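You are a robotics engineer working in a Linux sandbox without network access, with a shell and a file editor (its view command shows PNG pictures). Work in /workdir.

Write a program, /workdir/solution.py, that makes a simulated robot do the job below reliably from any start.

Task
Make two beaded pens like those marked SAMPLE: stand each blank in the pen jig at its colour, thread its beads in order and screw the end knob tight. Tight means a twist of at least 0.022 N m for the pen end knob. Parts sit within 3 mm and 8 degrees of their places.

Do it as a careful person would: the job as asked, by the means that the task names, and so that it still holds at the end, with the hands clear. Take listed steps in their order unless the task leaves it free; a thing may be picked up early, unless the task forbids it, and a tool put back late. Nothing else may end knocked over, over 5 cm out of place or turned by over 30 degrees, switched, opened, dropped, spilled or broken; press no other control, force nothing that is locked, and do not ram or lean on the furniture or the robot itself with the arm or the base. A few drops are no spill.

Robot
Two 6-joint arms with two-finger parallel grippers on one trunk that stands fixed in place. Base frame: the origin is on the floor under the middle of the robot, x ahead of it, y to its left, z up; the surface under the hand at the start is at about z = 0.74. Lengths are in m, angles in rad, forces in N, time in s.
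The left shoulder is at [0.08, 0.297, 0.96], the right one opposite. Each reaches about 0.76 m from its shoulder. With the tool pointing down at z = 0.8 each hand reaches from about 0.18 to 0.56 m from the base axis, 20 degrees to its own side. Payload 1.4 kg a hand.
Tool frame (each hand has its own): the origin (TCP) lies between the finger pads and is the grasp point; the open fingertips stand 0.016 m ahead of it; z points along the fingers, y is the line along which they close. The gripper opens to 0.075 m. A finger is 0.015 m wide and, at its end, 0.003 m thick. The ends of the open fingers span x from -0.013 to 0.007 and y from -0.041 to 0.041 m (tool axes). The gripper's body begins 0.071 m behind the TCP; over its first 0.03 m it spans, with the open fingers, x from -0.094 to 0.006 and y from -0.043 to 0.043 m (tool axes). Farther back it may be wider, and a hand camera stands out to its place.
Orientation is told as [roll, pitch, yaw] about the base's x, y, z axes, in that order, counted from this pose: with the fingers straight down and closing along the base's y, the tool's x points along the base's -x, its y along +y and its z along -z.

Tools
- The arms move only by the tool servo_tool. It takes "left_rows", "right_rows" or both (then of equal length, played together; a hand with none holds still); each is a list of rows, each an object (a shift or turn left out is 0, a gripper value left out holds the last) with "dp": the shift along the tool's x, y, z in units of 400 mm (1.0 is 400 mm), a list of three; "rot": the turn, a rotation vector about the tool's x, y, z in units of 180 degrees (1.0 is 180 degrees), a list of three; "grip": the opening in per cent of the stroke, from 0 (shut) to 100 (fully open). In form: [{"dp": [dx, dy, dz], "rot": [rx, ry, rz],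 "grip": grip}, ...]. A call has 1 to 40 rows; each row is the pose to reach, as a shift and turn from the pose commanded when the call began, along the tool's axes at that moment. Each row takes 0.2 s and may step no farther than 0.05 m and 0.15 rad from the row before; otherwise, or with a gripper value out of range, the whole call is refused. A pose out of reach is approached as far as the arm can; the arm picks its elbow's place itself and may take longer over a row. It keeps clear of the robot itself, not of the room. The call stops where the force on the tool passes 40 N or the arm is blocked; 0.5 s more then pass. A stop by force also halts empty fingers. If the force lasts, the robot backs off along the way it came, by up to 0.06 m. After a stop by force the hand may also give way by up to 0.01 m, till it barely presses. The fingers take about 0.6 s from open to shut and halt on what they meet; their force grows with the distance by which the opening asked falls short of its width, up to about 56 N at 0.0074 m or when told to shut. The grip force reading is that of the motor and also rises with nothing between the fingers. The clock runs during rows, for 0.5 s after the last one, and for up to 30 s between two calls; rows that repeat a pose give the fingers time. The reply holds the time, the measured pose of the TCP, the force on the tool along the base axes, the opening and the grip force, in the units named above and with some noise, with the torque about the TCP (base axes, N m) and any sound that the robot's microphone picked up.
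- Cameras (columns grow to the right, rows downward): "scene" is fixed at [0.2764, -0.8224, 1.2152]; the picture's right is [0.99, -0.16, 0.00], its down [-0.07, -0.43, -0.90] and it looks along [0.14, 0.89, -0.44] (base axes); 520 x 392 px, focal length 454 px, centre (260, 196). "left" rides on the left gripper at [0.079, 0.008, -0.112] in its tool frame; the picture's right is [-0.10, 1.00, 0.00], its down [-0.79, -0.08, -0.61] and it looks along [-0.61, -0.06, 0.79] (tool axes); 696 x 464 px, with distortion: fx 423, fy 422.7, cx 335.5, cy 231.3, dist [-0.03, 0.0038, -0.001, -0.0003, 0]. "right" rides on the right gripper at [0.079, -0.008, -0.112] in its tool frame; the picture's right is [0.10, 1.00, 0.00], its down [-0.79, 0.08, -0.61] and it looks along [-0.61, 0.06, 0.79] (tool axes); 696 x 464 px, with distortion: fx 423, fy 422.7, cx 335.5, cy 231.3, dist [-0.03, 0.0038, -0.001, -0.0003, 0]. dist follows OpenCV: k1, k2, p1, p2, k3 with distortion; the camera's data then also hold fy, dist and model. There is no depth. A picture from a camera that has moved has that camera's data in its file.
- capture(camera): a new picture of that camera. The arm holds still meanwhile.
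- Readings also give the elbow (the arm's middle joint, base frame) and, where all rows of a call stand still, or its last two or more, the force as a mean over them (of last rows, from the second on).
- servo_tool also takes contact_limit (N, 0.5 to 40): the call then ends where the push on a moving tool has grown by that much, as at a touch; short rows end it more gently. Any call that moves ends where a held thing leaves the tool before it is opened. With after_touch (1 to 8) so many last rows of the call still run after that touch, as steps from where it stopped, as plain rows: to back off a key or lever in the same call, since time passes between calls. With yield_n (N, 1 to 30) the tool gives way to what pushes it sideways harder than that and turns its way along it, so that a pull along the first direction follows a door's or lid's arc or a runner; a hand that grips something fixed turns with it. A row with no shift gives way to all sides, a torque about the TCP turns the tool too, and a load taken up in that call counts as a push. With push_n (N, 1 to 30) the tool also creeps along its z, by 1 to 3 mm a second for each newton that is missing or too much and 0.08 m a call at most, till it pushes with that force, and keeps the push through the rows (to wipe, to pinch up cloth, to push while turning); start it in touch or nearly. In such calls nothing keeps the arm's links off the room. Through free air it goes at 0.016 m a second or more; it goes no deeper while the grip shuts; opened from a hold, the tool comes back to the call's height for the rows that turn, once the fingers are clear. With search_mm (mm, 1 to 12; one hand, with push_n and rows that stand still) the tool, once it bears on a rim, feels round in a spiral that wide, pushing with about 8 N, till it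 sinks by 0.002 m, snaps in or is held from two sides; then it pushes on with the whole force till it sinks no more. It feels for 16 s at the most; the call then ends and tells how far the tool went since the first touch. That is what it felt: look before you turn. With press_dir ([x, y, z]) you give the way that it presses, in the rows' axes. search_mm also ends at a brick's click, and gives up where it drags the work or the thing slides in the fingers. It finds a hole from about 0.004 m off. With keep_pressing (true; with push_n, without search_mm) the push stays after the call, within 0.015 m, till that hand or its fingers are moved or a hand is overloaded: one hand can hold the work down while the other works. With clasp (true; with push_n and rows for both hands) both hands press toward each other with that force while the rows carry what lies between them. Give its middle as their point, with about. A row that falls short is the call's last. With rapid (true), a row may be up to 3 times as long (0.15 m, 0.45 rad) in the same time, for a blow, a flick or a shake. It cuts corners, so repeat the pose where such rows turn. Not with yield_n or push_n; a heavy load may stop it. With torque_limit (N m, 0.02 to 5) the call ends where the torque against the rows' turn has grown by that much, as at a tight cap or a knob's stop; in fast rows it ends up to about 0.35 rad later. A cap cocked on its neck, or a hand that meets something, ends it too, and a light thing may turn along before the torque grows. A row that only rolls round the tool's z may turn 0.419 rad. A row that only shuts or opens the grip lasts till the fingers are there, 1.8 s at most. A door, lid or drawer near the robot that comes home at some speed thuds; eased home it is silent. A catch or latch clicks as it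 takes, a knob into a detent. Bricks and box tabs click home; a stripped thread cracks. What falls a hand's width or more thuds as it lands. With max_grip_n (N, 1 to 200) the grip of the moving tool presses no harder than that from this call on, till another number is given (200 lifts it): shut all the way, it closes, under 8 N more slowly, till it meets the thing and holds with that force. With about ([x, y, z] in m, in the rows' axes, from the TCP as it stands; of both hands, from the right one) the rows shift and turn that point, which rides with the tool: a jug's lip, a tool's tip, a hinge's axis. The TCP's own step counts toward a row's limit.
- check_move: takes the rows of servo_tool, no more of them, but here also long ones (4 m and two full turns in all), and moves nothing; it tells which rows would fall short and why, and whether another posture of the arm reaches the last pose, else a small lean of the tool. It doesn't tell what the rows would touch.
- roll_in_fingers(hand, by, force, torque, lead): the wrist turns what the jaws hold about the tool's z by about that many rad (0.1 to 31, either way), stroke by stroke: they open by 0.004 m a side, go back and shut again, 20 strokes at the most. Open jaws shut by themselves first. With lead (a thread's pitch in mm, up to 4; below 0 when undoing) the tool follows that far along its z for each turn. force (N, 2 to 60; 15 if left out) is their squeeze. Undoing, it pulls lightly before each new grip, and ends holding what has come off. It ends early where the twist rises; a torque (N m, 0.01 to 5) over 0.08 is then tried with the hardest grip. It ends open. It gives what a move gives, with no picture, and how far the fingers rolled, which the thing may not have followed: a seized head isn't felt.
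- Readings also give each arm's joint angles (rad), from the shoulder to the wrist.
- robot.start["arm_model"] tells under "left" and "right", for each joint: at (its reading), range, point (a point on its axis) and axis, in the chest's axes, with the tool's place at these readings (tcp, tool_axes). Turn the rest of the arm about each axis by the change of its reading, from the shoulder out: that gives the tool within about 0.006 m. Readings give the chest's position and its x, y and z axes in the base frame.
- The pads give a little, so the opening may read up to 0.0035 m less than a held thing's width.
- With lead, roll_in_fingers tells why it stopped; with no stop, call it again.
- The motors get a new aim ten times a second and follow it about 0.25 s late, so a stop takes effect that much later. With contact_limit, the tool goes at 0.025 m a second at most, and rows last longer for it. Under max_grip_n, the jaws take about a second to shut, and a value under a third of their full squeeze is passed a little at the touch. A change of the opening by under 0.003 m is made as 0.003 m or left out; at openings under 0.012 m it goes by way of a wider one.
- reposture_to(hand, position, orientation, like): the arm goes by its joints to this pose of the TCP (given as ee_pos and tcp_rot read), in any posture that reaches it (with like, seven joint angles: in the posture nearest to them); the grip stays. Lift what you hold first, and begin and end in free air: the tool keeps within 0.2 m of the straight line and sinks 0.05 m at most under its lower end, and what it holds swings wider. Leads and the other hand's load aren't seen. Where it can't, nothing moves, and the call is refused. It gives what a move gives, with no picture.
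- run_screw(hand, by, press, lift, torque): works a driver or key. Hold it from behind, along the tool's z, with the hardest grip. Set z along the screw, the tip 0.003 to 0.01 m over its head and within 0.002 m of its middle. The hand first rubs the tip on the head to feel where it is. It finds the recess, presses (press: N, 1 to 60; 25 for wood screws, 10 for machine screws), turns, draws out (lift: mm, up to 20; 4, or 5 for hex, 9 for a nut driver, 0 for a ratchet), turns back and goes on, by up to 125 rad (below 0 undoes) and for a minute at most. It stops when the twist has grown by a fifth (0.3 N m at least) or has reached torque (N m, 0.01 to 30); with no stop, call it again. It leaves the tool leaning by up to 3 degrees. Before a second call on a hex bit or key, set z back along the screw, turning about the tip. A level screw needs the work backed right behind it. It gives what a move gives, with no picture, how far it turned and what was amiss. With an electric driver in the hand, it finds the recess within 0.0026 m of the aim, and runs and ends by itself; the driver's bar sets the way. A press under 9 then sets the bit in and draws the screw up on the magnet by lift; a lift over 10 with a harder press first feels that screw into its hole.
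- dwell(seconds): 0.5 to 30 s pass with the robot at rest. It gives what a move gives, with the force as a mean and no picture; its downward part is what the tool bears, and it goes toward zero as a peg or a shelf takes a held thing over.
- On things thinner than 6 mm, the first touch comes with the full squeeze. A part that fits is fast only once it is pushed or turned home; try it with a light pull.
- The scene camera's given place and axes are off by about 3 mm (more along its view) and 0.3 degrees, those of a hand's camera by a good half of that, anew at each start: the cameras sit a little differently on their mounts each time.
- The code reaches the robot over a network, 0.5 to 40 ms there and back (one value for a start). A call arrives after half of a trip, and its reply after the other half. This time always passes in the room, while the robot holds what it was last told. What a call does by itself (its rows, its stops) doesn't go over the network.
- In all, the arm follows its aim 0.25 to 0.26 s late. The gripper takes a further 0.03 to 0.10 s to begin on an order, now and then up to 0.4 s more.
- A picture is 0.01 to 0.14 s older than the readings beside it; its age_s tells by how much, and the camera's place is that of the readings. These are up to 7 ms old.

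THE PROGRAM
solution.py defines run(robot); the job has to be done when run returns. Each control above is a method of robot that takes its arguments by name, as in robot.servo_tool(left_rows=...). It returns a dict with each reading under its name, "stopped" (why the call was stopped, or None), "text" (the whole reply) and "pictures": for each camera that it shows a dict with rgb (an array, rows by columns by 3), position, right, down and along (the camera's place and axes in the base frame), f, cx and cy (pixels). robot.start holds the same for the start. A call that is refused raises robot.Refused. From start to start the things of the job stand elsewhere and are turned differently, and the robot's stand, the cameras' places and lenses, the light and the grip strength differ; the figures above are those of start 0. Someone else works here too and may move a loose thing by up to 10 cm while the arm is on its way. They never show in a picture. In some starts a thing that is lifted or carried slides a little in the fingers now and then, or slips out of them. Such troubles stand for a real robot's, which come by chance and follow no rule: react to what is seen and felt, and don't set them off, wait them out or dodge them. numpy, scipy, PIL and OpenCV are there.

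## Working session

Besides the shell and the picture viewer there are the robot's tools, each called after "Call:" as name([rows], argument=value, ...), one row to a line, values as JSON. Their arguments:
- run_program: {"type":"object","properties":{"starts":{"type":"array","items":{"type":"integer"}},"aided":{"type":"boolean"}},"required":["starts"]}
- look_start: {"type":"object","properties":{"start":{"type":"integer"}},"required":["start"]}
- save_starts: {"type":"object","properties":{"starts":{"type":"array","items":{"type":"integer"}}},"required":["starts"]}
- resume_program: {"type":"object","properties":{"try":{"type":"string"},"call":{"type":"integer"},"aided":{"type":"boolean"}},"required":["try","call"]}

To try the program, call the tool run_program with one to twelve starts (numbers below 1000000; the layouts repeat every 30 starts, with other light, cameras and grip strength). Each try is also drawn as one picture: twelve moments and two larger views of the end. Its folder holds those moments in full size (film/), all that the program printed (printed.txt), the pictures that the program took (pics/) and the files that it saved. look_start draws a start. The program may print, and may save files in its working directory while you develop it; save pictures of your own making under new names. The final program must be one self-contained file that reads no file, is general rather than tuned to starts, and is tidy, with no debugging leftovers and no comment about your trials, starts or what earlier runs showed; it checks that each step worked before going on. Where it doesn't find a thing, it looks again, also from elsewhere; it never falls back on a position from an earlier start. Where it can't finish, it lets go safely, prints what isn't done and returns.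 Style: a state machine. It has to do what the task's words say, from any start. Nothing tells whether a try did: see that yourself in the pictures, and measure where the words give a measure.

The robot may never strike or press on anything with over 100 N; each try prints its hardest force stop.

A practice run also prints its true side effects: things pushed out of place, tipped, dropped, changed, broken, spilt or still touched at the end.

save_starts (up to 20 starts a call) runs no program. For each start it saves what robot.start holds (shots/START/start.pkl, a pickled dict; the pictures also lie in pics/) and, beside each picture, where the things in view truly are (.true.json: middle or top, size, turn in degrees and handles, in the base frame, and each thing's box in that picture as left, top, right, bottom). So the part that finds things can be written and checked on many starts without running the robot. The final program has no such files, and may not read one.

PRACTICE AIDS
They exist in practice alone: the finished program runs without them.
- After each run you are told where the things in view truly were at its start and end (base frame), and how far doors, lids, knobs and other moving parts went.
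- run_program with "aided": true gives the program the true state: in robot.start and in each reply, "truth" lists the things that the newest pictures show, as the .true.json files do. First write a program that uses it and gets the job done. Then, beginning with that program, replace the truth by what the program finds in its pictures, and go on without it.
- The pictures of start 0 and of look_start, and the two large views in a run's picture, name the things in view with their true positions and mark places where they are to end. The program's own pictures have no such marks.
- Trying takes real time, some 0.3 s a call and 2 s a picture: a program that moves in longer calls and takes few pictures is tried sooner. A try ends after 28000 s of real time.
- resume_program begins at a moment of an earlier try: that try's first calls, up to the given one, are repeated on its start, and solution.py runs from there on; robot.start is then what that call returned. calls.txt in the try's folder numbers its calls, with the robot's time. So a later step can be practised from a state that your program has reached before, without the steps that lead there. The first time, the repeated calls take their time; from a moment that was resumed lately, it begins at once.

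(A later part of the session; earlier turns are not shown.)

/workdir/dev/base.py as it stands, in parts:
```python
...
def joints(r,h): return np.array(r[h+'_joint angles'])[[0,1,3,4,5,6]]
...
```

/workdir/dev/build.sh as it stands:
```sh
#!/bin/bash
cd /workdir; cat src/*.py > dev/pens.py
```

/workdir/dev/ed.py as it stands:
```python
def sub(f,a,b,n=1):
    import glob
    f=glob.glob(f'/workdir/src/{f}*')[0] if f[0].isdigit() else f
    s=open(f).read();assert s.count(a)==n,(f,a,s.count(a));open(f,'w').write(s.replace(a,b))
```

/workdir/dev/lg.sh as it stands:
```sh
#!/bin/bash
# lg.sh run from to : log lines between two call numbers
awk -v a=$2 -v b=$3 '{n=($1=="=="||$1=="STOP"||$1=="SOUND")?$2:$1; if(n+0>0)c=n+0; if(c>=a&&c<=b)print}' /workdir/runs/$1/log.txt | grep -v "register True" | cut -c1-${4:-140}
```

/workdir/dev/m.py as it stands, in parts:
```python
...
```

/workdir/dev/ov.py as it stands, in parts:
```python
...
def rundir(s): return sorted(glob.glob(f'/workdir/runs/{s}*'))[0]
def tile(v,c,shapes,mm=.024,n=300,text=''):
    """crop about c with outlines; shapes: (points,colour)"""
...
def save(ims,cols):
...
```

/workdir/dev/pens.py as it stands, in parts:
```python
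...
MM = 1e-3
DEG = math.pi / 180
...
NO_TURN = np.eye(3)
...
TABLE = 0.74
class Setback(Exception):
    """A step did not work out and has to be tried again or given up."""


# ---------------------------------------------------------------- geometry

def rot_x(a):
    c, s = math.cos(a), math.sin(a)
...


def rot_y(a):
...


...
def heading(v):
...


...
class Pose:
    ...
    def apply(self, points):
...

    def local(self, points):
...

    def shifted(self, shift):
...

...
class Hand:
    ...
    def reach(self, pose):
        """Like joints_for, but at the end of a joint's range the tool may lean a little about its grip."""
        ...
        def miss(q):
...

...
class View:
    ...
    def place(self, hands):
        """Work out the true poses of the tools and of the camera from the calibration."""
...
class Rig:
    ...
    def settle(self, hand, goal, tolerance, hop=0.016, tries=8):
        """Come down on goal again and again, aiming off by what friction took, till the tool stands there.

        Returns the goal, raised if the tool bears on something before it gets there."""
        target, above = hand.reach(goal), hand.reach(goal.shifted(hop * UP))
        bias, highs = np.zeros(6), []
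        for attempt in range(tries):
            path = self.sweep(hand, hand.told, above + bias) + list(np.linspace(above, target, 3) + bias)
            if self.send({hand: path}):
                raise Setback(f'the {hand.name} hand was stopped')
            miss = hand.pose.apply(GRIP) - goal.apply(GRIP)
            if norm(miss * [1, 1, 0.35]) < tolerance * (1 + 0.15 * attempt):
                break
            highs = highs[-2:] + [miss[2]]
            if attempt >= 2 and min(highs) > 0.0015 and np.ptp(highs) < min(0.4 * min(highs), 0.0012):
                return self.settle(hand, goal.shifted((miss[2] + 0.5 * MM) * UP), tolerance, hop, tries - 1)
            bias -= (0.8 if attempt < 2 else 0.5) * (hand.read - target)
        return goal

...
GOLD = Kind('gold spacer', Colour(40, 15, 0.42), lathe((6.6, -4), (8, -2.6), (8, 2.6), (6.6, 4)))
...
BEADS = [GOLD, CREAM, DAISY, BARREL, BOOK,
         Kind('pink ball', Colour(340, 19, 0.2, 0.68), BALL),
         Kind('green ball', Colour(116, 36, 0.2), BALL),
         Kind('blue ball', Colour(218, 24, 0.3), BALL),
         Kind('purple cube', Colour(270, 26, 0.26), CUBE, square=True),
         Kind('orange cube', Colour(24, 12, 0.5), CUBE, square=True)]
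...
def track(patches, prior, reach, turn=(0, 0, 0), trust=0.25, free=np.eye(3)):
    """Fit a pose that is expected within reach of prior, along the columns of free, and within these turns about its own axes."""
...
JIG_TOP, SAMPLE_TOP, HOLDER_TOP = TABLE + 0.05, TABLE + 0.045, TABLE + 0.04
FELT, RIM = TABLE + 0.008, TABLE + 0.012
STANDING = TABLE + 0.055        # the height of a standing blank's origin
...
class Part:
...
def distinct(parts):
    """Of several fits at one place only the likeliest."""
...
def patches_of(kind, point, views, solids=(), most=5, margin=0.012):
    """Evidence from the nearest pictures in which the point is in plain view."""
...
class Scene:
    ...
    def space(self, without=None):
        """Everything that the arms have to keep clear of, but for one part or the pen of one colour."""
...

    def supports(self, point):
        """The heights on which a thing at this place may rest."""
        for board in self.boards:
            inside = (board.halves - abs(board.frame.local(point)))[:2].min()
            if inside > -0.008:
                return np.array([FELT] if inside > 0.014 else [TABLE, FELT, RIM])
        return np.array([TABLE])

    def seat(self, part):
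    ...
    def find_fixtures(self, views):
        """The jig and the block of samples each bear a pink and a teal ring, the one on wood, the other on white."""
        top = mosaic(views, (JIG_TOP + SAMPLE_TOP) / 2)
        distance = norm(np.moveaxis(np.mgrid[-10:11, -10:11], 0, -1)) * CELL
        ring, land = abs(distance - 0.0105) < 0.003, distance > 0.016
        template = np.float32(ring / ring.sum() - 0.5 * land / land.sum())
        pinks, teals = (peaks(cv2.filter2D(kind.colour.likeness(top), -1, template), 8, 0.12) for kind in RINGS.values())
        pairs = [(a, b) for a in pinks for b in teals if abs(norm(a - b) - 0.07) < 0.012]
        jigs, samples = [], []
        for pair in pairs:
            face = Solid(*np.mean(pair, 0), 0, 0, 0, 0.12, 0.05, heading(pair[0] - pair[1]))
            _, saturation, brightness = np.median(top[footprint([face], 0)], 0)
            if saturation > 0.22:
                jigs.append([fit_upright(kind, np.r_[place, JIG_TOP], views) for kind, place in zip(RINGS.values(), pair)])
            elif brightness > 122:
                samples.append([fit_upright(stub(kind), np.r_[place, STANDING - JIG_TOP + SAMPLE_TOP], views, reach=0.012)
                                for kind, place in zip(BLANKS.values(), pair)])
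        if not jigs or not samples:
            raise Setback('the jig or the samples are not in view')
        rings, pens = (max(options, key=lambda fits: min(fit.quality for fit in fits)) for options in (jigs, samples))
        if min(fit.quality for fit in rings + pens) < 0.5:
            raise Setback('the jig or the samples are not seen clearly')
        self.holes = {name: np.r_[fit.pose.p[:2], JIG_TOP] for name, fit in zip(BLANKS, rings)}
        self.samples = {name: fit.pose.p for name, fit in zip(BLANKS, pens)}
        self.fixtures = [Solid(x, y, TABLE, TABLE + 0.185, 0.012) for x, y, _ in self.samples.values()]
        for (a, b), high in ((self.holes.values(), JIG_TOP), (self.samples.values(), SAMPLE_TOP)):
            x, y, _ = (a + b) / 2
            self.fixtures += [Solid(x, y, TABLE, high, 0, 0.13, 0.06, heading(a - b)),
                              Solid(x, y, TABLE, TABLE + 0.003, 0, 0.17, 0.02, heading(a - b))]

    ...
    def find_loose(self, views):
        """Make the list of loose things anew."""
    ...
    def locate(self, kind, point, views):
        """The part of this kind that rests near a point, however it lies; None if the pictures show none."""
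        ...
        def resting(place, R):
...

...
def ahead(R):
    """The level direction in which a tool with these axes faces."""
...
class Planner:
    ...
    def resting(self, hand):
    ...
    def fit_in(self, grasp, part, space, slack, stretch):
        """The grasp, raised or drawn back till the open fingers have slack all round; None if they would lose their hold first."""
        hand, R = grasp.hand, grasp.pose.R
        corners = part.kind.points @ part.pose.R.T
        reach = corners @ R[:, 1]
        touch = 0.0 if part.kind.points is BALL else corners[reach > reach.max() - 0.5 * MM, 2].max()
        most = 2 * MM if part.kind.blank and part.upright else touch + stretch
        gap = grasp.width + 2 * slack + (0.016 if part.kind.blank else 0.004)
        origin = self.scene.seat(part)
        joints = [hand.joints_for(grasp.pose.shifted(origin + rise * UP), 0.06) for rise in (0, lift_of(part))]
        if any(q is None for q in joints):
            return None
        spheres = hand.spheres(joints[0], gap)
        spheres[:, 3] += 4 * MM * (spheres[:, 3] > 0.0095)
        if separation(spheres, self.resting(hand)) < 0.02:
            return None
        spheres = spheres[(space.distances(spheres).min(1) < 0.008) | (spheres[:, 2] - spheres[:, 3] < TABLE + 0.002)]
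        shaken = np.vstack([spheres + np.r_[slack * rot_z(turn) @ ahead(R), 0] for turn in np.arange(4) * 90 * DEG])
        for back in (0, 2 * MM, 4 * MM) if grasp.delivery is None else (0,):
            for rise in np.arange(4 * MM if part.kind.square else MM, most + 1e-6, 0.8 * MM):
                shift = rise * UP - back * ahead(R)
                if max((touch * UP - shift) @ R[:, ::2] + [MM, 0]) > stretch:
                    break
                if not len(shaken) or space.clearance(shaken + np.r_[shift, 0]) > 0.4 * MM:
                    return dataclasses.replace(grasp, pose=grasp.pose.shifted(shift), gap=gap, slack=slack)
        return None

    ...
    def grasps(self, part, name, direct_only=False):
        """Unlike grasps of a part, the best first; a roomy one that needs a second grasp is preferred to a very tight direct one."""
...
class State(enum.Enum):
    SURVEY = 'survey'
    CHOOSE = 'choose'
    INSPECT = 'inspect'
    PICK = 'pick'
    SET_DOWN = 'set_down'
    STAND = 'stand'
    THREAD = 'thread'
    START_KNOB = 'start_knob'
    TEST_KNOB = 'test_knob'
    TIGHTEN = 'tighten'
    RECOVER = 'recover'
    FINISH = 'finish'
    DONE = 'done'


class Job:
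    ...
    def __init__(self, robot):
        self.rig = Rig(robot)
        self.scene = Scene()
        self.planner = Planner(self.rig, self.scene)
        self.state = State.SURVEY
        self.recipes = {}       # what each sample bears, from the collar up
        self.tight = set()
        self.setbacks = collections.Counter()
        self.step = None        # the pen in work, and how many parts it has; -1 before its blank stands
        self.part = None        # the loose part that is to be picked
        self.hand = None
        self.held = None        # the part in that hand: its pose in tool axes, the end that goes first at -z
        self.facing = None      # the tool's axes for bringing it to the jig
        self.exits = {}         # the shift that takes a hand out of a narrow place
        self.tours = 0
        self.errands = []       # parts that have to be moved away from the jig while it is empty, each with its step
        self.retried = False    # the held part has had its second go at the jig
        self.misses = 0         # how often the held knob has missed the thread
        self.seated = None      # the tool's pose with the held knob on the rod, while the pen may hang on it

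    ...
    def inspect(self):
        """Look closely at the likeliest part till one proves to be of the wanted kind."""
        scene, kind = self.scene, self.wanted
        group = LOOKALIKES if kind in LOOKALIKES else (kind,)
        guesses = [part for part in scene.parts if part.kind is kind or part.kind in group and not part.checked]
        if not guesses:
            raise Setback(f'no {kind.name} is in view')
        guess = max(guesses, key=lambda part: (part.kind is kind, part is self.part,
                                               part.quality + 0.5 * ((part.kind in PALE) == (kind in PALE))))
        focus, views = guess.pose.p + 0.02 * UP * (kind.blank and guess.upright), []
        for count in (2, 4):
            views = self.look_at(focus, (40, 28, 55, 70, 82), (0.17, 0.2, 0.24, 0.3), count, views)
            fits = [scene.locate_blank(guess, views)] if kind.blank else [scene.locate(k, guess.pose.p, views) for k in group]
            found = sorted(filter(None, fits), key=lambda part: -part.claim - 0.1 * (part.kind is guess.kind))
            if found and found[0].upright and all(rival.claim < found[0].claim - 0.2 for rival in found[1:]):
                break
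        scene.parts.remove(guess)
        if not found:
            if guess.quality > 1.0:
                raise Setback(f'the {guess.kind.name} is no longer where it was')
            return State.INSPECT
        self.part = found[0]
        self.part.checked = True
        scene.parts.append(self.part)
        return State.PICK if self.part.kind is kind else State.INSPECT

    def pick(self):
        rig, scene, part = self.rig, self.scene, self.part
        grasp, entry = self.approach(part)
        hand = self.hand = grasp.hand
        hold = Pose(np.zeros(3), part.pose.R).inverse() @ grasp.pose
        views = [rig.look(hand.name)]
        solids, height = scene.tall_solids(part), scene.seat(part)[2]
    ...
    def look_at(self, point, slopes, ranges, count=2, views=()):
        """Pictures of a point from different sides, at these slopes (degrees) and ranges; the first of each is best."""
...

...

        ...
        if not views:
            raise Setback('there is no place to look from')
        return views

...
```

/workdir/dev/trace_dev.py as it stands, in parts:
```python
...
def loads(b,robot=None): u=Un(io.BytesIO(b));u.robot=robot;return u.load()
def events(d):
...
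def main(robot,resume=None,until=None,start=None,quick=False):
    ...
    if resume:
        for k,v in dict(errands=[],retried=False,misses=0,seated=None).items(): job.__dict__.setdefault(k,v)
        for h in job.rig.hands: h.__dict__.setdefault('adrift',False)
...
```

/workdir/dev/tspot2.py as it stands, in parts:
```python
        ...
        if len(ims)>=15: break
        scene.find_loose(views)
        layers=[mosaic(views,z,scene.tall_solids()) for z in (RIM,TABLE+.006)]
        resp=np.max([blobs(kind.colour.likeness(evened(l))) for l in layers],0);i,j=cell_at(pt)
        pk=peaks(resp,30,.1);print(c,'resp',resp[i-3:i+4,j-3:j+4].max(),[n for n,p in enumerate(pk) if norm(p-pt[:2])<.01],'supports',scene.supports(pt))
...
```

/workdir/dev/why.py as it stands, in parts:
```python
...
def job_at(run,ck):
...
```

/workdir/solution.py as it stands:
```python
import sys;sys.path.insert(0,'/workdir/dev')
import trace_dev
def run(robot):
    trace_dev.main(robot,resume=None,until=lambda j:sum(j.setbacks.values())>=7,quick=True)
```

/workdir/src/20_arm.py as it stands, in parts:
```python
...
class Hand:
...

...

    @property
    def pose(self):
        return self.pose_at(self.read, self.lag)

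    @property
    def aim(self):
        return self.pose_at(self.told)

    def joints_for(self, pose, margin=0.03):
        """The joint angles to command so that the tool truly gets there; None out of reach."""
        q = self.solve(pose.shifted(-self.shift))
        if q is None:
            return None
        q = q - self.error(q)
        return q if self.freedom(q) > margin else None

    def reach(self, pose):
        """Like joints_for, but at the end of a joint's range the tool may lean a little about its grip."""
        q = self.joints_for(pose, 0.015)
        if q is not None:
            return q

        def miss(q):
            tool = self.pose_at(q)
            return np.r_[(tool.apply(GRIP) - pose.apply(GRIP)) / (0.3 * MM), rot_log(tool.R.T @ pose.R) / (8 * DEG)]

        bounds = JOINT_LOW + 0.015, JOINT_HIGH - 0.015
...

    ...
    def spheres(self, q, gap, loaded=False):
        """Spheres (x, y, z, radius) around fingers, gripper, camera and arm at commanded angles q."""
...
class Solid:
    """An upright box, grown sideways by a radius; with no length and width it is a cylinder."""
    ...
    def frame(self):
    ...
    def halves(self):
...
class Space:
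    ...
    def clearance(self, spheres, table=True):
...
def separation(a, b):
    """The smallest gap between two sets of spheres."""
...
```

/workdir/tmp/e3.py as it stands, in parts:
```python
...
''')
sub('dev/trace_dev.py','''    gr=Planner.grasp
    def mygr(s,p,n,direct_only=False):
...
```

```bash
cd /workdir; python - <<'EOF'
import sys;sys.path.insert(0,'dev')
from ed import sub
sub('60','''    def supports(self, point):
        """The heights on which a thing at this place may rest."""
        for board in self.boards:
            inside = (board.halves - abs(board.frame.local(point)))[:2].min()
            if inside > -0.008:
                return np.array([FELT] if inside > 0.014 else [TABLE, FELT, RIM])
        return np.array([TABLE])
''','''    @property
    def blocks(self):
        """The jig, the samples' block and the blanks' holder."""
        return [solid for solid in self.fixtures + self.holder if solid.width > 0.03]

    def supports(self, point):
        """The heights on which a thing at this place may rest; where there are several, it may also lean."""
        for solid in self.boards + self.blocks:
            inside = (solid.halves - abs(solid.frame.local(point)))[:2].min()
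            if solid in self.boards and inside > -0.008:
                return np.array([FELT] if inside > 0.014 else [TABLE, FELT, RIM])
            if solid in self.blocks and inside > -0.02:
                return np.array([solid.high] if point[2] > solid.high else [TABLE, TAB])
        return np.array([TABLE])

    def nooks(self, kind):
        """Groups of places on top of each block and along each of its sides, where a survey cannot make a part out."""
        beyond = np.array([0.008, 0.018, 0.028])
        for block in self.blocks:
            along, across = (np.arange(0.005 - half, half, 0.01) for half in block.halves[:2])
            zones = [(along, across, block.high)]
            for sign in (-1, 1):
                zones += [(sign * (block.length / 2 + beyond), across, TABLE), (along, sign * (block.width / 2 + beyond), TABLE)]
            for xs, ys, z in zones:
                yield np.array([np.r_[block.frame.apply([x, y, 0])[:2], z + kind.height / 2] for x in xs for y in ys])
''')
sub('60','FELT, RIM = TABLE + 0.008, TABLE + 0.012','TAB, FELT, RIM = TABLE + 0.003, TABLE + 0.008, TABLE + 0.012       # the blocks\' tabs, the boards\' floors and edges')
sub('60','Solid(x, y, TABLE, TABLE + 0.003, 0, 0.17, 0.02, heading(a - b))','Solid(x, y, TABLE, TAB, 0, 0.17, 0.02, heading(a - b))')
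sub('80',"""    INSPECT = 'inspect'
""","""    INSPECT = 'inspect'
    SEARCH = 'search'
""")
sub('80',"""        self.tours = 0
""","""        self.tours = 0
        self.searched = False   # the nooks have been looked into since the last survey
""")
sub('80',"""        scene.find_loose(views)
""","""        scene.find_loose(views)
        self.searched = False
""")
sub('80',"""        if not guesses:
            raise Setback(f'no {kind.name} is in view')
""","""        if not guesses:
            if self.setbacks[self.step] and not (self.searched or kind.blank):
                return State.SEARCH
            raise Setback(f'no {kind.name} is in view')
""")
sub('80',"""    def pick(self):
""",'''    def search(self):
        """Look for the wanted part on and around the blocks, till it shows clearly."""
        scene, kind, found = self.scene, self.wanted, []
        for places in scene.nooks(kind):
            with contextlib.suppress(NoView):
                views = self.look_at(places.mean(0), (55, 40, 70, 82), (0.2, 0.24, 0.3))
                found += distinct(scene.locate(kind, place, views) for place in places)
            if any(part.quality > 1.25 for part in found):
                break
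        scene.parts += distinct(found)
        self.searched = True
        return State.INSPECT

    def pick(self):
''')
sub('80',"raise Setback('there is no place to look from')","raise NoView('there is no place to look from')")
sub('00','''    """A step did not work out and has to be tried again or given up."""
''','''    """A step did not work out and has to be tried again or given up."""


class NoView(Setback):
    """Neither hand's camera can be brought to see a place."""
''')
sub('70','''        spheres = hand.spheres(joints[0], gap)
        spheres[:, 3] += 4 * MM * (spheres[:, 3] > 0.0095)
        if separation(spheres, self.resting(hand)) < 0.02:
            return None
''','''        spheres = hand.spheres(joints[0], gap)
        spheres[:, 3] += 4 * MM * (spheres[:, 3] > 0.0095)
        if separation(spheres, self.resting(hand)) < 0.02 or space.clearance(hand.spheres(joints[1], gap)) < 0:
            return None
''')
sub('dev/trace_dev.py','dict(errands=[],','dict(searched=False,errands=[],')
EOF
grep -n "dataclass" -A1 src/20_arm.py; sh dev/build.sh; cat dev/go.sh; cd dev; cat > t1.py <<'EOF'
from why import *
j=job_at('052_start59','743_inspect');sc=j.scene
print(j.step,{k:len(v) for k,v in sc.pens.items()})
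for tl in (0,25,35):
  part=Part(GOLD,Pose(np.array([.543,-.014,.750]),rot_x(-tl*DEG)),2.)
  t=time.time()
  for g in itertools.islice(j.planner.grasps(part,'teal'),3):
    R=g.pose.R;print(tl,g.hand.name,'yaw%.0f pitch%.0f'%(heading(ahead(R))/DEG,math.atan2(R[:,2]@ahead(R),-R[2,2])/DEG),g.slack,g.delivery is not None,time.time()-t)
j=job_at('052_start87','871_survey');sc=j.scene;print(sc.holes,j.step,{k:len(v) for k,v in sc.pens.items()})
for R in (NO_TURN,rot_x(1.5),rot_y(1.5)):
  part=Part(BEADS[5],Pose(np.array([.482,-.112,.799]),R),2.)
  for g in itertools.islice(j.planner.grasps(part,'pink'),3):
    R=g.pose.R;print(g.hand.name,'yaw%.0f pitch%.0f'%(heading(ahead(R))/DEG,math.atan2(R[:,2]@ahead(R),-R[2,2])/DEG),g.slack,g.delivery is not None)
EOF
python t1.py
```

```text
176:@dataclass
177-class Solid:
#!/bin/bash
# go.sh [checkpoint|-] [until-expression]
cd /workdir; sh dev/build.sh
R=None; [ -n "$1" ] && [ "$1" != "-" ] && R="'$(ls /workdir/runs/$1)'"
cat > solution.py <<EOT
import sys;sys.path.insert(0,'/workdir/dev')
import trace_dev
def run(robot):
    trace_dev.main(robot,resume=$R,until=lambda j:${2:-False},quick=${3:-False})
EOT
python -c "import solution"
('teal', 3) {'pink': 5, 'teal': 3}
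0 right yaw90 pitch40 0.0015 False 2.319099187850952
0 right yaw-90 pitch-30 0.0003 False 3.3401458263397217
25 right yaw90 pitch40 0.0015 False 2.1049489974975586
25 right yaw-90 pitch-30 0.0003 False 3.002960681915283
35 right yaw90 pitch40 0.0015 False 1.426443338394165
35 right yaw-90 pitch-30 0.0003 False 2.0298852920532227
{'pink': array([ 0.5, -0.1,  0.8]), 'teal': array([ 0.5, -0.2,  0.8])} ('pink', 4) {'pink': 4, 'teal': 5}
right yaw10 pitch60 0.005 True
left yaw0 pitch55 0.005 True
left yaw-165 pitch-30 0.004 False
right yaw15 pitch60 0.004 False
left yaw15 pitch60 0.004 False
left yaw-150 pitch-10 0.004 False
right yaw15 pitch60 0.004 False
left yaw15 pitch60 0.004 False
left yaw-150 pitch-15 0.004 False
```

```bash
cd /workdir; ls runs/052_start87/ck | sort -n | tr '\n' ' ' | cut -c1400-; sh dev/go.sh 052_start59/ck/743_inspect.pkl "j.scene.progress('teal')>=4 or sum(j.setbacks.values())>=6" True; cat solution.py
```

```text
import sys;sys.path.insert(0,'/workdir/dev')
import trace_dev
def run(robot):
    trace_dev.main(robot,resume='/workdir/runs/052_start59/ck/743_inspect.pkl',until=lambda j:j.scene.progress('teal')>=4 or sum(j.setbacks.values())>=6,quick=True)
```

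Call:
resume_program(try="052_start59", call=743, aided=true)

```text
start 59: the program ran to its end; ended at 1212 s after 247 calls; force stops 0; side effects: none; picture: runs/053_start59/film.png
truly, at the start (base frame, m): pink pen blank middle [0.698, 0.137, 0.827], turned -112.0 degrees; cream ball bead middle [0.459, -0.181, 0.756], turned -89.0 degrees; gold spacer bead middle [0.412, -0.227, 0.752], turned -89.0 degrees; red book bead middle [0.57, 0.277, 0.759], turned -88.0 degrees; gold spacer bead middle [0.543, -0.014, 0.75], turned 16.0 degrees; pink ball bead middle [0.463, 0.22, 0.748], turned 135.0 degrees; teal pen blank middle [0.72, 0.192, 0.827], turned -112.0 degrees; purple cube bead middle [0.572, 0.231, 0.755], turned -88.0 degrees; yellow daisy bead middle [0.46, -0.227, 0.753], turned -89.0 degrees; white barrel bead middle [0.438, -0.006, 0.75], turned -120.0 degrees; gold spacer bead middle [0.41, -0.135, 0.752], turned -89.0 degrees; green ball bead middle [0.546, 0.178, 0.756], turned -52.0 degrees; pen end knob middle [0.568, 0.323, 0.756], turned -88.0 degrees; pen end knob middle [0.524, 0.229, 0.756], turned -88.0 degrees; flower cup middle [0.303, -0.605, 0.77], turned -90.0 degrees; blue ball bead middle [0.52, 0.321, 0.756], turned -88.0 degrees
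truly, at the end (base frame, m): pink pen blank middle [0.547, 0.096, 0.828], turned -124.0 degrees; cream ball bead middle [0.548, 0.096, 0.842], turned -78.0 degrees; gold spacer bead middle [0.547, 0.095, 0.884], turned -46.0 degrees; red book bead middle [0.547, 0.096, 0.869], turned -114.0 degrees; gold spacer bead middle [0.545, 0.024, 0.884], turned -9.0 degrees; pink ball bead middle [0.547, 0.095, 0.896], turned 122.0 degrees; teal pen blank middle [0.547, 0.025, 0.828], turned -101.0 degrees; purple cube bead middle [0.546, 0.025, 0.841], turned -122.0 degrees; yellow daisy bead middle [0.545, 0.024, 0.854], turned -95.0 degrees; white barrel bead middle [0.546, 0.025, 0.869], turned -109.0 degrees; gold spacer bead middle [0.548, 0.096, 0.854], turned -62.0 degrees; green ball bead middle [0.545, 0.178, 0.756], turned -52.0 degrees; pen end knob middle [0.568, 0.323, 0.756], turned -88.0 degrees; pen end knob middle [0.523, 0.23, 0.756], turned -88.0 degrees; bead board middle [0.434, -0.155, 0.746], turned -90.0 degrees; bead board middle [0.546, 0.254, 0.746], turned -88.0 degrees
pick: the gold spacer is no longer where it was
SUM calls 990 t 1212 real 286 pens {'pink': 5, 'teal': 4} tight set() setbacks ["846:pick('teal', 3)"]
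```

```bash
cd /workdir; grep -v "locate gold spacer None\|TEXT" runs/053_start59/log.txt | cut -c1-150 | awk '/locate gold/{n++; if(n>400) next} {print}' | grep -v "locate.*None" | head -120
```

```text
== 743 inspect ('teal', 3) t0 real0
== 743 search ('teal', 3) t0 real0
   749 locate gold spacer q0.71 at[558.1   4.3 797.1] tilt34 e[15.1 18.3 47.1] T22
   749 locate gold spacer q0.75 at[558.3  84.5 796.5] tilt33 e[ 10.3 -11.5 -57.5] T0
   757 locate gold spacer q1.21 at[541.2 -12.4 747.6] tilt166 e[-1.8  1.6 -2.4] T22
   757 locate gold spacer q1.24 at[541.4 -12.3 747.2] tilt153 e[-1.6  1.7 -2.8] T22
   757 locate gold spacer q0.93 at[541.8 -12.9 747.2] tilt145 e[-1.2  1.1 -2.8] T22
== 832 inspect ('teal', 3) t1014 real115
   840 locate gold spacer q1.14 at[541.  -12.5 748.2] tilt159 e[-2.   1.5 -1.8] T22
   846 locate gold spacer q1.32 at[540.9 -12.6 748.1] tilt20 e[-2.1  1.4 -1.9] T22
== 846 pick ('teal', 3) t1039 real132
   grasp right 84/52 g5 z3>RELAY
   850 follow_loose d[-0.9  1.   0.8] e[-3.   2.4 -1.1] T22
   851 settle n1 miss[-0.2 -1.9  2. ]
   852 follow_loose d[-0.7 -0.1  0.6] e[-2.7  1.2 -1.4] T22
   856 settle n4 miss[4.7 2.1 9. ]
   857 follow_loose d[-2.4 -2.3 -1.8] e[-4.1 -0.1 -4.1] T31
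   861 settle n4 miss[ 4.   2.3 10.5]
   862 follow_loose d[ 1.8 -1.3 -0.2] e[-2.4 -1.4 -4.3] T29
   868 settle n3 miss[ 0.1 -1.7  0.5]
   868 settle n6 miss[ 0.1 -1.7  6.8] RAISED
   869 follow_loose d[-1.2 -1.5  0.1] e[-3.6 -2.9 -4.2] T29
   871 grip 0.0 F45.1 z758.0
   878 settle n3 miss[-0.8 -1.6  1. ]
   878 settle n6 miss[-0.8 -1.6  7.5] RAISED
   879 follow_loose None
pick: the gold spacer is no longer where it was
== 879 recover ('teal', 3) t1081 real167
   892 shows_part teal 2 True
== 892 survey ('teal', 3) t1101 real178
   937 find_loose None
== 937 inspect ('teal', 3) t1137 real224
   945 locate gold spacer q1.48 at[552.1 -14.9 749. ] tilt18 e[-2.9  1.1 -1. ] T20
   951 locate gold spacer q1.35 at[552.7 -14.8 748.3] tilt18 e[-2.3  1.2 -1.7] T20
== 951 pick ('teal', 3) t1167 real242
   grasp right 81/51 g7 z3>RELAY
   955 follow_loose d[ 1.  -0.  -0.2] e[-1.3  1.2 -1.9] T20
   956 settle n1 miss[ 0.1  0.2 -0.7]
   957 follow_loose d[ 1.4 -0.4 -0.2] e[-0.9  0.8 -1.9] T20
   960 settle n3 miss[ 0.5 -0.2 -0.2]
   961 follow_loose d[-0.7  0.8  0. ] e[-1.7  1.6 -1.9] T20
   963 grip 14.9 F17.1 z752.9
   965 follow_held n1 q1.28 seen0.63 loc[ 1.8 -0.  15.4] tilt16.8 e[-0.7  0.7 -2.8] T21
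== 965 thread ('teal', 3) t1186 real258
   972 settle n2 miss[ 0.6 -0.6  0.3]
   974 register True
   974 follow_held n2 q1.24 seen0.60 loc[ 0.4 -0.5 13.6] tilt0.2 e[ 0.3  0.8 -0.6] T8
   974 find_tip q1.38 d[-3.6  0.3 -2.4] at[543.6  24.8 907.6] foot[ 4.1 -1.5 18. ]
   980 settle n6 miss[-0.2 -0.5 -1.2]
   982 register True
   982 follow_held n2 q1.28 seen0.57 loc[ 0.4  0.  13.5] tilt0.1 e[-0.9  0.7 -1. ] T8
   982 find_tip q1.56 d[0.  0.1 0. ] at[543.6  24.9 907.6] foot[-0.6 -0.2  2.3]
   985 register True
   985 follow_held n2 q1.18 seen0.60 loc[ 1.   0.  12.8] tilt0.1 e[-1.1  0.8 -1.3] T8
   985 find_tip q1.51 d[-0.7 -0.5  0. ] at[542.9  24.3 907.6] foot[-0.7 -0.  -5.8]
   990 shows_part teal 3 True
Not done: the pink pen lacks end knob.
Not done: the teal pen lacks green ball, end knob.
```

```bash
cd /workdir; rm -f tmp/a.png; python dev/ov.py 5 follow_loose 053_start59:850-962; sed -n '/^85[0-9] /p;/^86[0-9] /p' runs/053_start59/moves.txt | cut -c1-200
```

```text
851 r 5 t1049.5 grip [539.2 -17.1 776.1] lag [-0.1 -1.9  2. ] dq [-0.0, -0.43, 0.16, 0.43, 0.17, -0.12] gap21.5 F [-0.6, -2.1, 1.3] 
853 r 4 t1051.1 grip [542.9 -15.8 763.1] lag [ 3.3  0.5 11.3] dq [-0.04, -1.3, -0.23, 0.78, 0.22, 0.33] gap21.5 F [-1.9, -1.5, 4.4] 
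854 r 4 t1052.4 grip [542.1 -14.6 762.2] lag [ 5.2  2.4 19.5] dq [-0.19, -2.24, -0.14, 0.82, -0.11, 0.51] gap21.5 F [-5.3, -5.0, 8.3] 
855 r 4 t1053.7 grip [542.3 -14.2 761.9] lag [ 8.   3.6 27.4] dq [-0.49, -3.03, -0.25, 0.97, -0.95, 0.44] gap21.5 F [-6.9, -5.9, 9.3] 
856 r 4 t1055.1 grip [544.5 -14.1 761. ] lag [12.1  4.4 31.6] dq [-0.69, -3.17, -0.65, 0.81, -1.25, 0.3] gap21.5 F [-9.3, -6.9, 11.0] 
858 r 4 t1056.6 grip [542.4 -15.2 763. ] lag [ 5.2  3.3 13. ] dq [-0.1, -1.14, -0.48, 0.27, -0.52, -0.17] gap21.5 F [-0.9, -0.6, 3.1] 
859 r 4 t1058.0 grip [542.4 -15.3 762.1] lag [ 9.6  6.  22.4] dq [-0.2, -2.01, -0.57, -0.1, -0.88, -0.14] gap21.5 F [-4.2, -4.1, 7.2] 
860 r 4 t1059.3 grip [541.6 -16.2 761.2] lag [13.3  7.8 30.9] dq [-0.21, -2.84, -0.82, 0.05, -1.07, 0.16] gap21.5 F [-3.3, -3.8, 9.2] 
861 r 4 t1060.7 grip [541.5 -16.1 760.7] lag [15.5  9.5 35.8] dq [-0.26, -3.33, -0.85, -0.1, -1.29, 0.21] gap21.5 F [-6.9, -5.0, 11.5] 
863 r 6 t1062.6 grip [539.6 -22.1 756.7] lag [ 1.5 -3.   6.5] dq [-0.15, -1.06, 0.29, 0.54, 0.3, 0.41] gap21.5 F [-5.2, -2.9, 4.2] 
864 r 4 t1064.0 grip [539.2 -21.3 756.5] lag [ 1.9 -3.8 11.6] dq [-0.13, -1.79, -0.06, 1.99, 0.64, 0.32] gap21.5 F [-5.9, -5.0, 7.9] 
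865 r 4 t1065.3 grip [539.2 -20.8 756.1] lag [ 2.5 -4.2 16.2] dq [-0.19, -2.49, -0.13, 2.79, 0.81, 0.4] gap21.5 F [-7.3, -5.4, 10.3] 
866 r 4 t1066.7 grip [539.  -20.6 760.2] lag [ 0.8 -1.4  3.7] dq [-0.04, -0.57, 0.12, 0.36, 0.15, -0.02] gap21.5 F [-1.3, -0.3, 1.7] 
867 r 4 t1068.0 grip [538.8 -20.8 759.6] lag [ 1.1 -2.2  6. ] dq [-0.03, -0.96, 0.27, 0.51, 0.35, 0.05] gap21.5 F [-0.7, -1.3, 2.1] 
868 r 4 t1069.3 grip [538.4 -20.9 757.1] lag [ 0.8 -2.9  6. ] dq [-0.07, -1.03, 0.32, 0.65, 0.49, 0.16] gap21.5 F [-3.7, -2.5, 4.7] 
```

View /workdir/tmp/a.png

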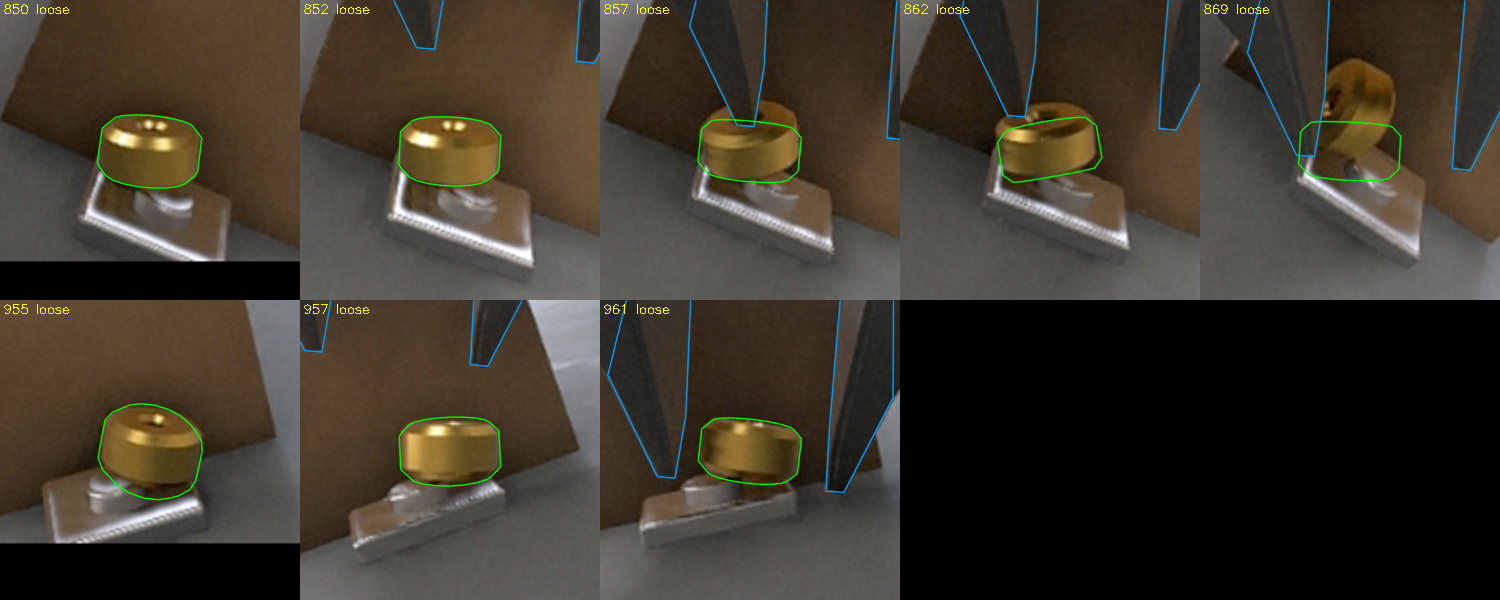

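```bash
cd /workdir; python - <<'EOF'
import sys;sys.path.insert(0,'dev')
from ed import sub
sub('30','''        target, above = hand.reach(goal), hand.reach(goal.shifted(hop * UP))
        bias, highs = np.zeros(6), []
        for attempt in range(tries):
            path''','''        target, bias, highs = hand.reach(goal), np.zeros(6), []
        borne = 0.0         # the part of the last miss that is too large for friction
        for attempt in range(tries):
            above = hand.reach(goal.shifted((hop + 1.5 * borne) * UP))
            path''')
sub('30','''            bias -= (0.8 if attempt < 2 else 0.5) * (hand.read - target)
''','''            borne = max(miss[2] - 0.004, 0.0)
            bias -= (0.8 if attempt < 2 else 0.5) * (hand.read - hand.reach(goal.shifted(borne * UP)))
''')
EOF
ls runs/052_start87/ck | sort -n | tr '\n' ' ' | sed 's/.*862_rec/862_rec/' | cut -c1-400; grep -n "^==\|^[a-z]*: " runs/052_start87/log.txt | sed -n '/862 rec/,+12p'
```

```text
862_recover.pkl 871_survey.pkl 916_choose.pkl 916_inspect.pkl 916_recover.pkl 927_survey.pkl 972_choose.pkl 972_inspect.pkl 972_recover.pkl 983_survey.pkl 1028_choose.pkl 1028_inspect.pkl 1028_recover.pkl 1039_survey.pkl 1084_choose.pkl 1084_inspect.pkl 1084_recover.pkl 1095_survey.pkl 1140_choose.pkl 1140_inspect.pkl 1148_pick.pkl 1171_start_knob.pkl 1196_test_knob.pkl 1206_choose.pkl 1206_tighte
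471:== 862 recover ('pink', 4) t972 real1161
473:== 871 survey ('pink', 4) t981 real1168
475:== 916 inspect ('pink', 4) t1016 real1219
476:inspect: no pink ball is in view
477:== 916 recover ('pink', 4) t1016 real1219
479:== 927 survey ('pink', 4) t1046 real1235
481:== 972 inspect ('pink', 4) t1081 real1285
482:inspect: no pink ball is in view
483:== 972 recover ('pink', 4) t1081 real1285
485:== 983 survey ('pink', 4) t1110 real1300
487:== 1028 inspect ('pink', 4) t1144 real1348
488:inspect: no pink ball is in view
489:== 1028 recover ('pink', 4) t1144 real1348
```

```bash
cd /workdir; sh dev/go.sh 052_start87/ck/916_inspect.pkl "j.scene.progress('pink')>=5 or sum(j.setbacks.values())>=7" True
```

```text
(no output)
```

Call:
resume_program(try="052_start87", call=916, aided=true)

```text
start 87: the program ran to its end; ended at 1116 s after 84 calls; force stops 0; side effects: none; picture: runs/054_start87/film.png
truly, at the start (base frame, m): pink pen blank middle [0.677, 0.014, 0.827], turned -63.0 degrees; cream ball bead middle [0.583, -0.277, 0.748], turned 33.0 degrees; gold spacer bead middle [0.395, -0.488, 0.744], turned 44.0 degrees; red book bead middle [0.486, 0.131, 0.759], turned -83.0 degrees; gold spacer bead middle [0.507, -0.281, 0.752], turned -90.0 degrees; pink ball bead middle [0.443, -0.031, 0.748], turned 22.0 degrees; teal pen blank middle [0.649, 0.068, 0.827], turned -63.0 degrees; purple cube bead middle [0.51, 0.081, 0.755], turned 71.0 degrees; yellow daisy bead middle [0.565, -0.468, 0.745], turned 10.0 degrees; white barrel bead middle [0.344, -0.299, 0.75], turned -156.0 degrees; gold spacer bead middle [0.483, -0.325, 0.752], turned -9.0 degrees; green ball bead middle [0.582, -0.091, 0.748], turned -16.0 degrees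; pen end knob middle [0.491, 0.18, 0.756], turned -152.0 degrees; pen end knob middle [0.452, 0.071, 0.756], turned -77.0 degrees; blue ball bead middle [0.433, 0.171, 0.756], turned -83.0 degrees; letter f block middle [0.453, 0.235, 0.752], turned -95.0 degrees
truly, at the end (base frame, m): pink pen blank middle [0.499, -0.104, 0.828], turned -56.0 degrees; cream ball bead middle [0.5, -0.103, 0.842], turned 59.0 degrees; gold spacer bead middle [0.502, -0.102, 0.884], turned 99.0 degrees; red book bead middle [0.501, -0.102, 0.869], turned -132.0 degrees; gold spacer bead middle [0.5, -0.102, 0.854], turned -3.0 degrees; pink ball bead middle [0.502, -0.101, 0.896], turned 38.0 degrees; teal pen blank middle [0.498, -0.175, 0.828], turned -79.0 degrees; purple cube bead middle [0.498, -0.175, 0.841], turned 58.0 degrees; yellow daisy bead middle [0.498, -0.175, 0.854], turned 44.0 degrees; white barrel bead middle [0.498, -0.174, 0.869], turned -128.0 degrees; gold spacer bead middle [0.498, -0.175, 0.884], turned 3.0 degrees; green ball bead middle [0.498, -0.175, 0.896], turned -70.0 degrees; pen end knob middle [0.491, 0.18, 0.756], turned -152.0 degrees; pen end knob middle [0.452, 0.071, 0.756], turned -76.0 degrees; bead board middle [0.464, 0.105, 0.746], turned -83.0 degrees; blue ball bead middle [0.432, 0.171, 0.756], turned -83.0 degrees

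SUM calls 1000 t 1115 real 83 pens {'pink': 5, 'teal': 5} tight set() setbacks ["954:set_down('pink', 4)"]
```

```bash
cd /workdir; grep -v "locate.*None\|TEXT\|register" runs/054_start87/log.txt | cut -c1-150 | head -90
```

```text
== 916 inspect ('pink', 4) t0 real0
== 916 search ('pink', 4) t0 real0
   924 locate pink ball q1.49 at[ 481.3 -114.5  800. ] tilt81 e[-0.7 -2.5  1. ] T100
   924 locate pink ball q1.48 at[ 481.4 -114.5  799.9] tilt81 e[-0.6 -2.5  0.9] T100
   924 locate pink ball q1.49 at[ 481.4 -114.5  800. ] tilt81 e[-0.6 -2.5  1. ] T100
   924 locate pink ball q1.48 at[ 481.4 -114.5  799.9] tilt81 e[-0.6 -2.5  0.9] T100
   924 locate pink ball q1.03 at[ 481.7 -113.3  799. ] tilt113 e[-0.3 -1.3 -0. ] T100
   924 locate pink ball q0.85 at[ 482.1 -111.8  798.1] tilt78 e[ 0.1  0.2 -0.9] T100
== 924 inspect ('pink', 4) t1024 real11
   930 locate pink ball q1.42 at[ 481.7 -112.9  798.4] tilt83 e[-0.3 -0.9 -0.6] T100
   936 locate pink ball q1.55 at[ 481.7 -112.6  798.6] tilt80 e[-0.3 -0.6 -0.4] T100
== 936 pick ('pink', 4) t1051 real28
   grasp right 15/60 g12 z1>RELAY
   940 follow_loose d[-1.2  1.3 -1. ] e[-1.5  0.7 -1.4] T100
   941 settle n1 miss[ 0.3 -1.9  0.8]
   942 follow_loose d[-1.7 -0.2 -0.6] e[-2.  -0.8 -1. ] T100
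   946 settle n4 miss[ 0.7  1.  -0.1]
   947 follow_loose d[ 2.7  0.8 -0.6] e[ 0.6  0.  -1.6] T100
   949 settle n2 miss[-0.5  0.4  0.9]
   950 follow_loose d[0.9 0.5 0.2] e[ 1.6  0.5 -1.5] T100
   952 grip 17.1 F14.4 z799.1
   954 follow_held n1 q1.94 seen0.68 loc[ 1.5  0.3 11.8] tilt80.9 e[ 6.7  0.9 -1.4] T101
== 954 set_down ('pink', 4) t1070 real42
   957 settle n1 miss[ 1.1 -0.4  2. ]
== 960 inspect ('pink', 4) t1078 real48
   966 locate pink ball q2.24 at[350.   10.3 748.2] tilt0 e[-1.   0.3  0.2] T0
== 966 pick ('pink', 4) t1084 real53
   grasp right 50/25 g14 z1>24/25
   970 follow_loose d[0.1 0.  0.8] e[-0.9  0.3  1. ] T0
   971 settle n1 miss[-0.3  0.3  1.4]
   972 follow_loose d[ 0.4  0.1 -0.1] e[-0.6  0.4  0.1] T0
   975 settle n3 miss[0.2 0.7 0.1]
   976 follow_loose d[ 0.   0.  -0.1] e[-0.6  0.4 -0. ] T0
   978 grip 16.8 F14.9 z749.4
   980 follow_held n1 q2.52 seen0.63 loc[ 1.8  0.3 10.3] tilt0.2 e[-0.1  0.7  0.4] T0
== 980 thread ('pink', 4) t1098 real63
   986 settle n1 miss[-0.9  1.6  1.2]
   988 follow_held n2 q2.27 seen0.63 loc[2.3 0.2 9.7] tilt0.4 e[ 1.2  0.6 -1.8] T1
   988 find_tip q1.49 d[ 4.4  4.4 -2.1] at[ 502.4 -101.7  907.9] foot[-5.8 -3.1 16.7]
   990 settle n2 miss[0.  0.3 0.8]
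   992 follow_held n2 q2.21 seen0.63 loc[2.5 0.2 9.3] tilt0.3 e[ 0.5 -0.4 -0.7] T1
   992 find_tip q1.48 d[-0.4  0.1  0. ] at[ 502.  -101.6  907.9] foot[0.2 0.  4.6]
   995 follow_held n2 q1.91 seen0.64 loc[ 2.6 -0.   9.1] tilt0.2 e[ 0.8 -1.  -0. ] T1
   995 find_tip q0.95 d[-0.  -0.7  0. ] at[ 501.9 -102.3  907.9] foot[ 0.7  0.2 -7.8]
   1000 shows_part pink 4 True
Not done: the pink pen lacks end knob.
Not done: the teal pen lacks end knob.
```

```bash
cd /workdir; sh dev/lg.sh 052_start80 825 860 150 | grep -v None; echo ...; sh dev/lg.sh 052_start80 898 915 150| grep -v None; echo ...; sh dev/lg.sh 052_start80 965 1000 150| grep -v None; rm -f tmp/a.png; python dev/ov.py 6 follow_loose,locate 052_start80:830-850 052_start80:905-925
```

```text
== 834 inspect ('teal', 5) t1002 real1205
   841 locate end knob q1.63 at[532.4 186.7 747.1] tilt0 e[ 0.4 -0.3 -0.9] T0
== 841 pick ('teal', 5) t1012 real1212
   grasp right 50/50 g14 z1>78/50
pick: the end knob is no longer where it was
== 847 recover ('teal', 5) t1023 real1219
   857 shows_part teal 4 True
== 857 survey ('teal', 5) t1038 real1229
...
== 902 inspect ('teal', 5) t1072 real1281
   910 locate end knob q1.66 at[532.3 186.3 747. ] tilt0 e[ 0.3 -0.7 -1. ] T0
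== 910 pick ('teal', 5) t1098 real1295
   grasp right 50/50 g14 z1>78/50
...
== 971 inspect ('teal', 5) t1157 real1359
   979 locate end knob q1.57 at[532.8 186.7 746.7] tilt0 e[ 0.8 -0.3 -1.3] T0
== 979 pick ('teal', 5) t1182 real1371
   grasp right 50/50 g14 z1>78/50
   grasp left -10/25 g12 z1>RELAY
   983 follow_loose d[-0.4 -0.   1.1] e[ 0.4 -0.3 -0.2] T0
   984 settle n1 miss[0.8 0.1 3.4]
   985 follow_loose d[-0.9  0.3  0.3] e[-0.1  0.  -1. ] T0
   987 settle n2 miss[0.7 0.2 1.1]
   988 follow_loose d[-0.9 -0.   0.8] e[-1.  -0.  -0.2] T0
   990 grip 13.2 F14.6 z749.2
   992 follow_held n1 q1.91 seen0.58 loc[ 3.8 -0.1  9.2] tilt0.6 e[-0.1 -0.8  1.2] T1
== 992 set_down ('teal', 5) t1195 real1383
   996 settle n2 miss[ 0.6 -0.3  0.1]
== 999 inspect ('teal', 5) t1207 real1393
```

```bash
cd /workdir; rm -f tmp/a.png; python dev/m.py 052_start80 3 0.75 838-847 983-985
```

```text
(no output)
```

View /workdir/tmp/a.png

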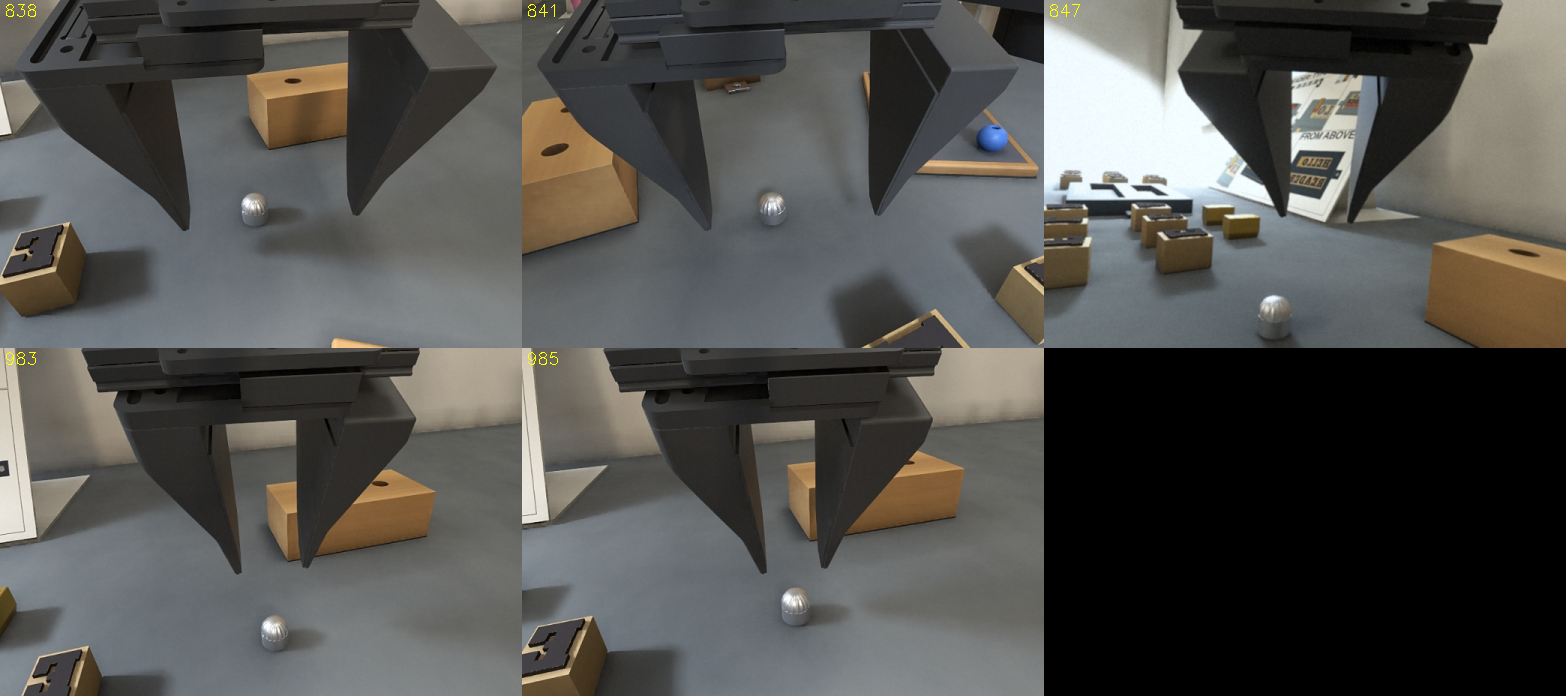

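```bash
cd /workdir/dev; cat > t1.py <<'EOF'
from why import *
ims=[]
for c,st,name,b,r in events(rundir('052_start80')):
    if name=='follow_loose' and c in range(841,925) and loads(r) is None:
        (part,views,solids,height),k=loads(b)
        kind=dataclasses.replace(part.kind,colour=ANY_COLOUR)
        for kk in (kind,KNOB):
            patches=patches_of(kk,part.pose.p,views,solids,margin=.022)
            fit=track(patches,part.pose,.008,(0,0,0),.12)
            near,far=(track(patches[:1],fit.pose,reach,trust=.0009/reach,free=patches[0].frame.R@SIDEWAYS) for reach in (.006,.018))
            print(c,[(round(f.quality,2),round(f.seen,2),(f.pose.p-part.pose.p)*1e3) for f in (fit,near,far)])
            ims.append(tile(views[-1],part.pose.p,[(f.pose.apply(kk.points),col) for f,col in ((fit,(0,255,0)),(far,(255,0,0)))],.03))
save(ims,4)
EOF
rm -f ../tmp/a.png; python t1.py
```

```text
847 [(np.float64(0.2), np.float64(0.84), array([-1.1, -0.2, -2.3])), (np.float64(0.23), np.float64(0.77), array([-1.4, -0.4, -3.1])), (np.float64(0.26), np.float64(0.79), array([-2.7,  0.6, -3.2]))]
847 [(np.float64(0.01), np.float64(1.0), array([ 0.4, -0. , -0. ])), (np.float64(0.01), np.float64(1.0), array([ 0.4, -0. , -0. ])), (np.float64(1.09), np.float64(1.0), array([-14.4,  12.7,   1. ]))]
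916 [(np.float64(0.19), np.float64(0.98), array([-0.2, -1.5, -3.1])), (np.float64(0.2), np.float64(0.94), array([-0.1, -1.6, -3.2])), (np.float64(0.63), np.float64(1.0), array([-13. ,  11. ,   0.8]))]
916 [(np.float64(0.06), np.float64(1.0), array([-0.9, -0.4, -2.4])), (np.float64(0.06), np.float64(1.0), array([-0.9, -0.4, -2.4])), (np.float64(1.17), np.float64(1.0), array([-13.3,  11.8,   1.7]))]
```

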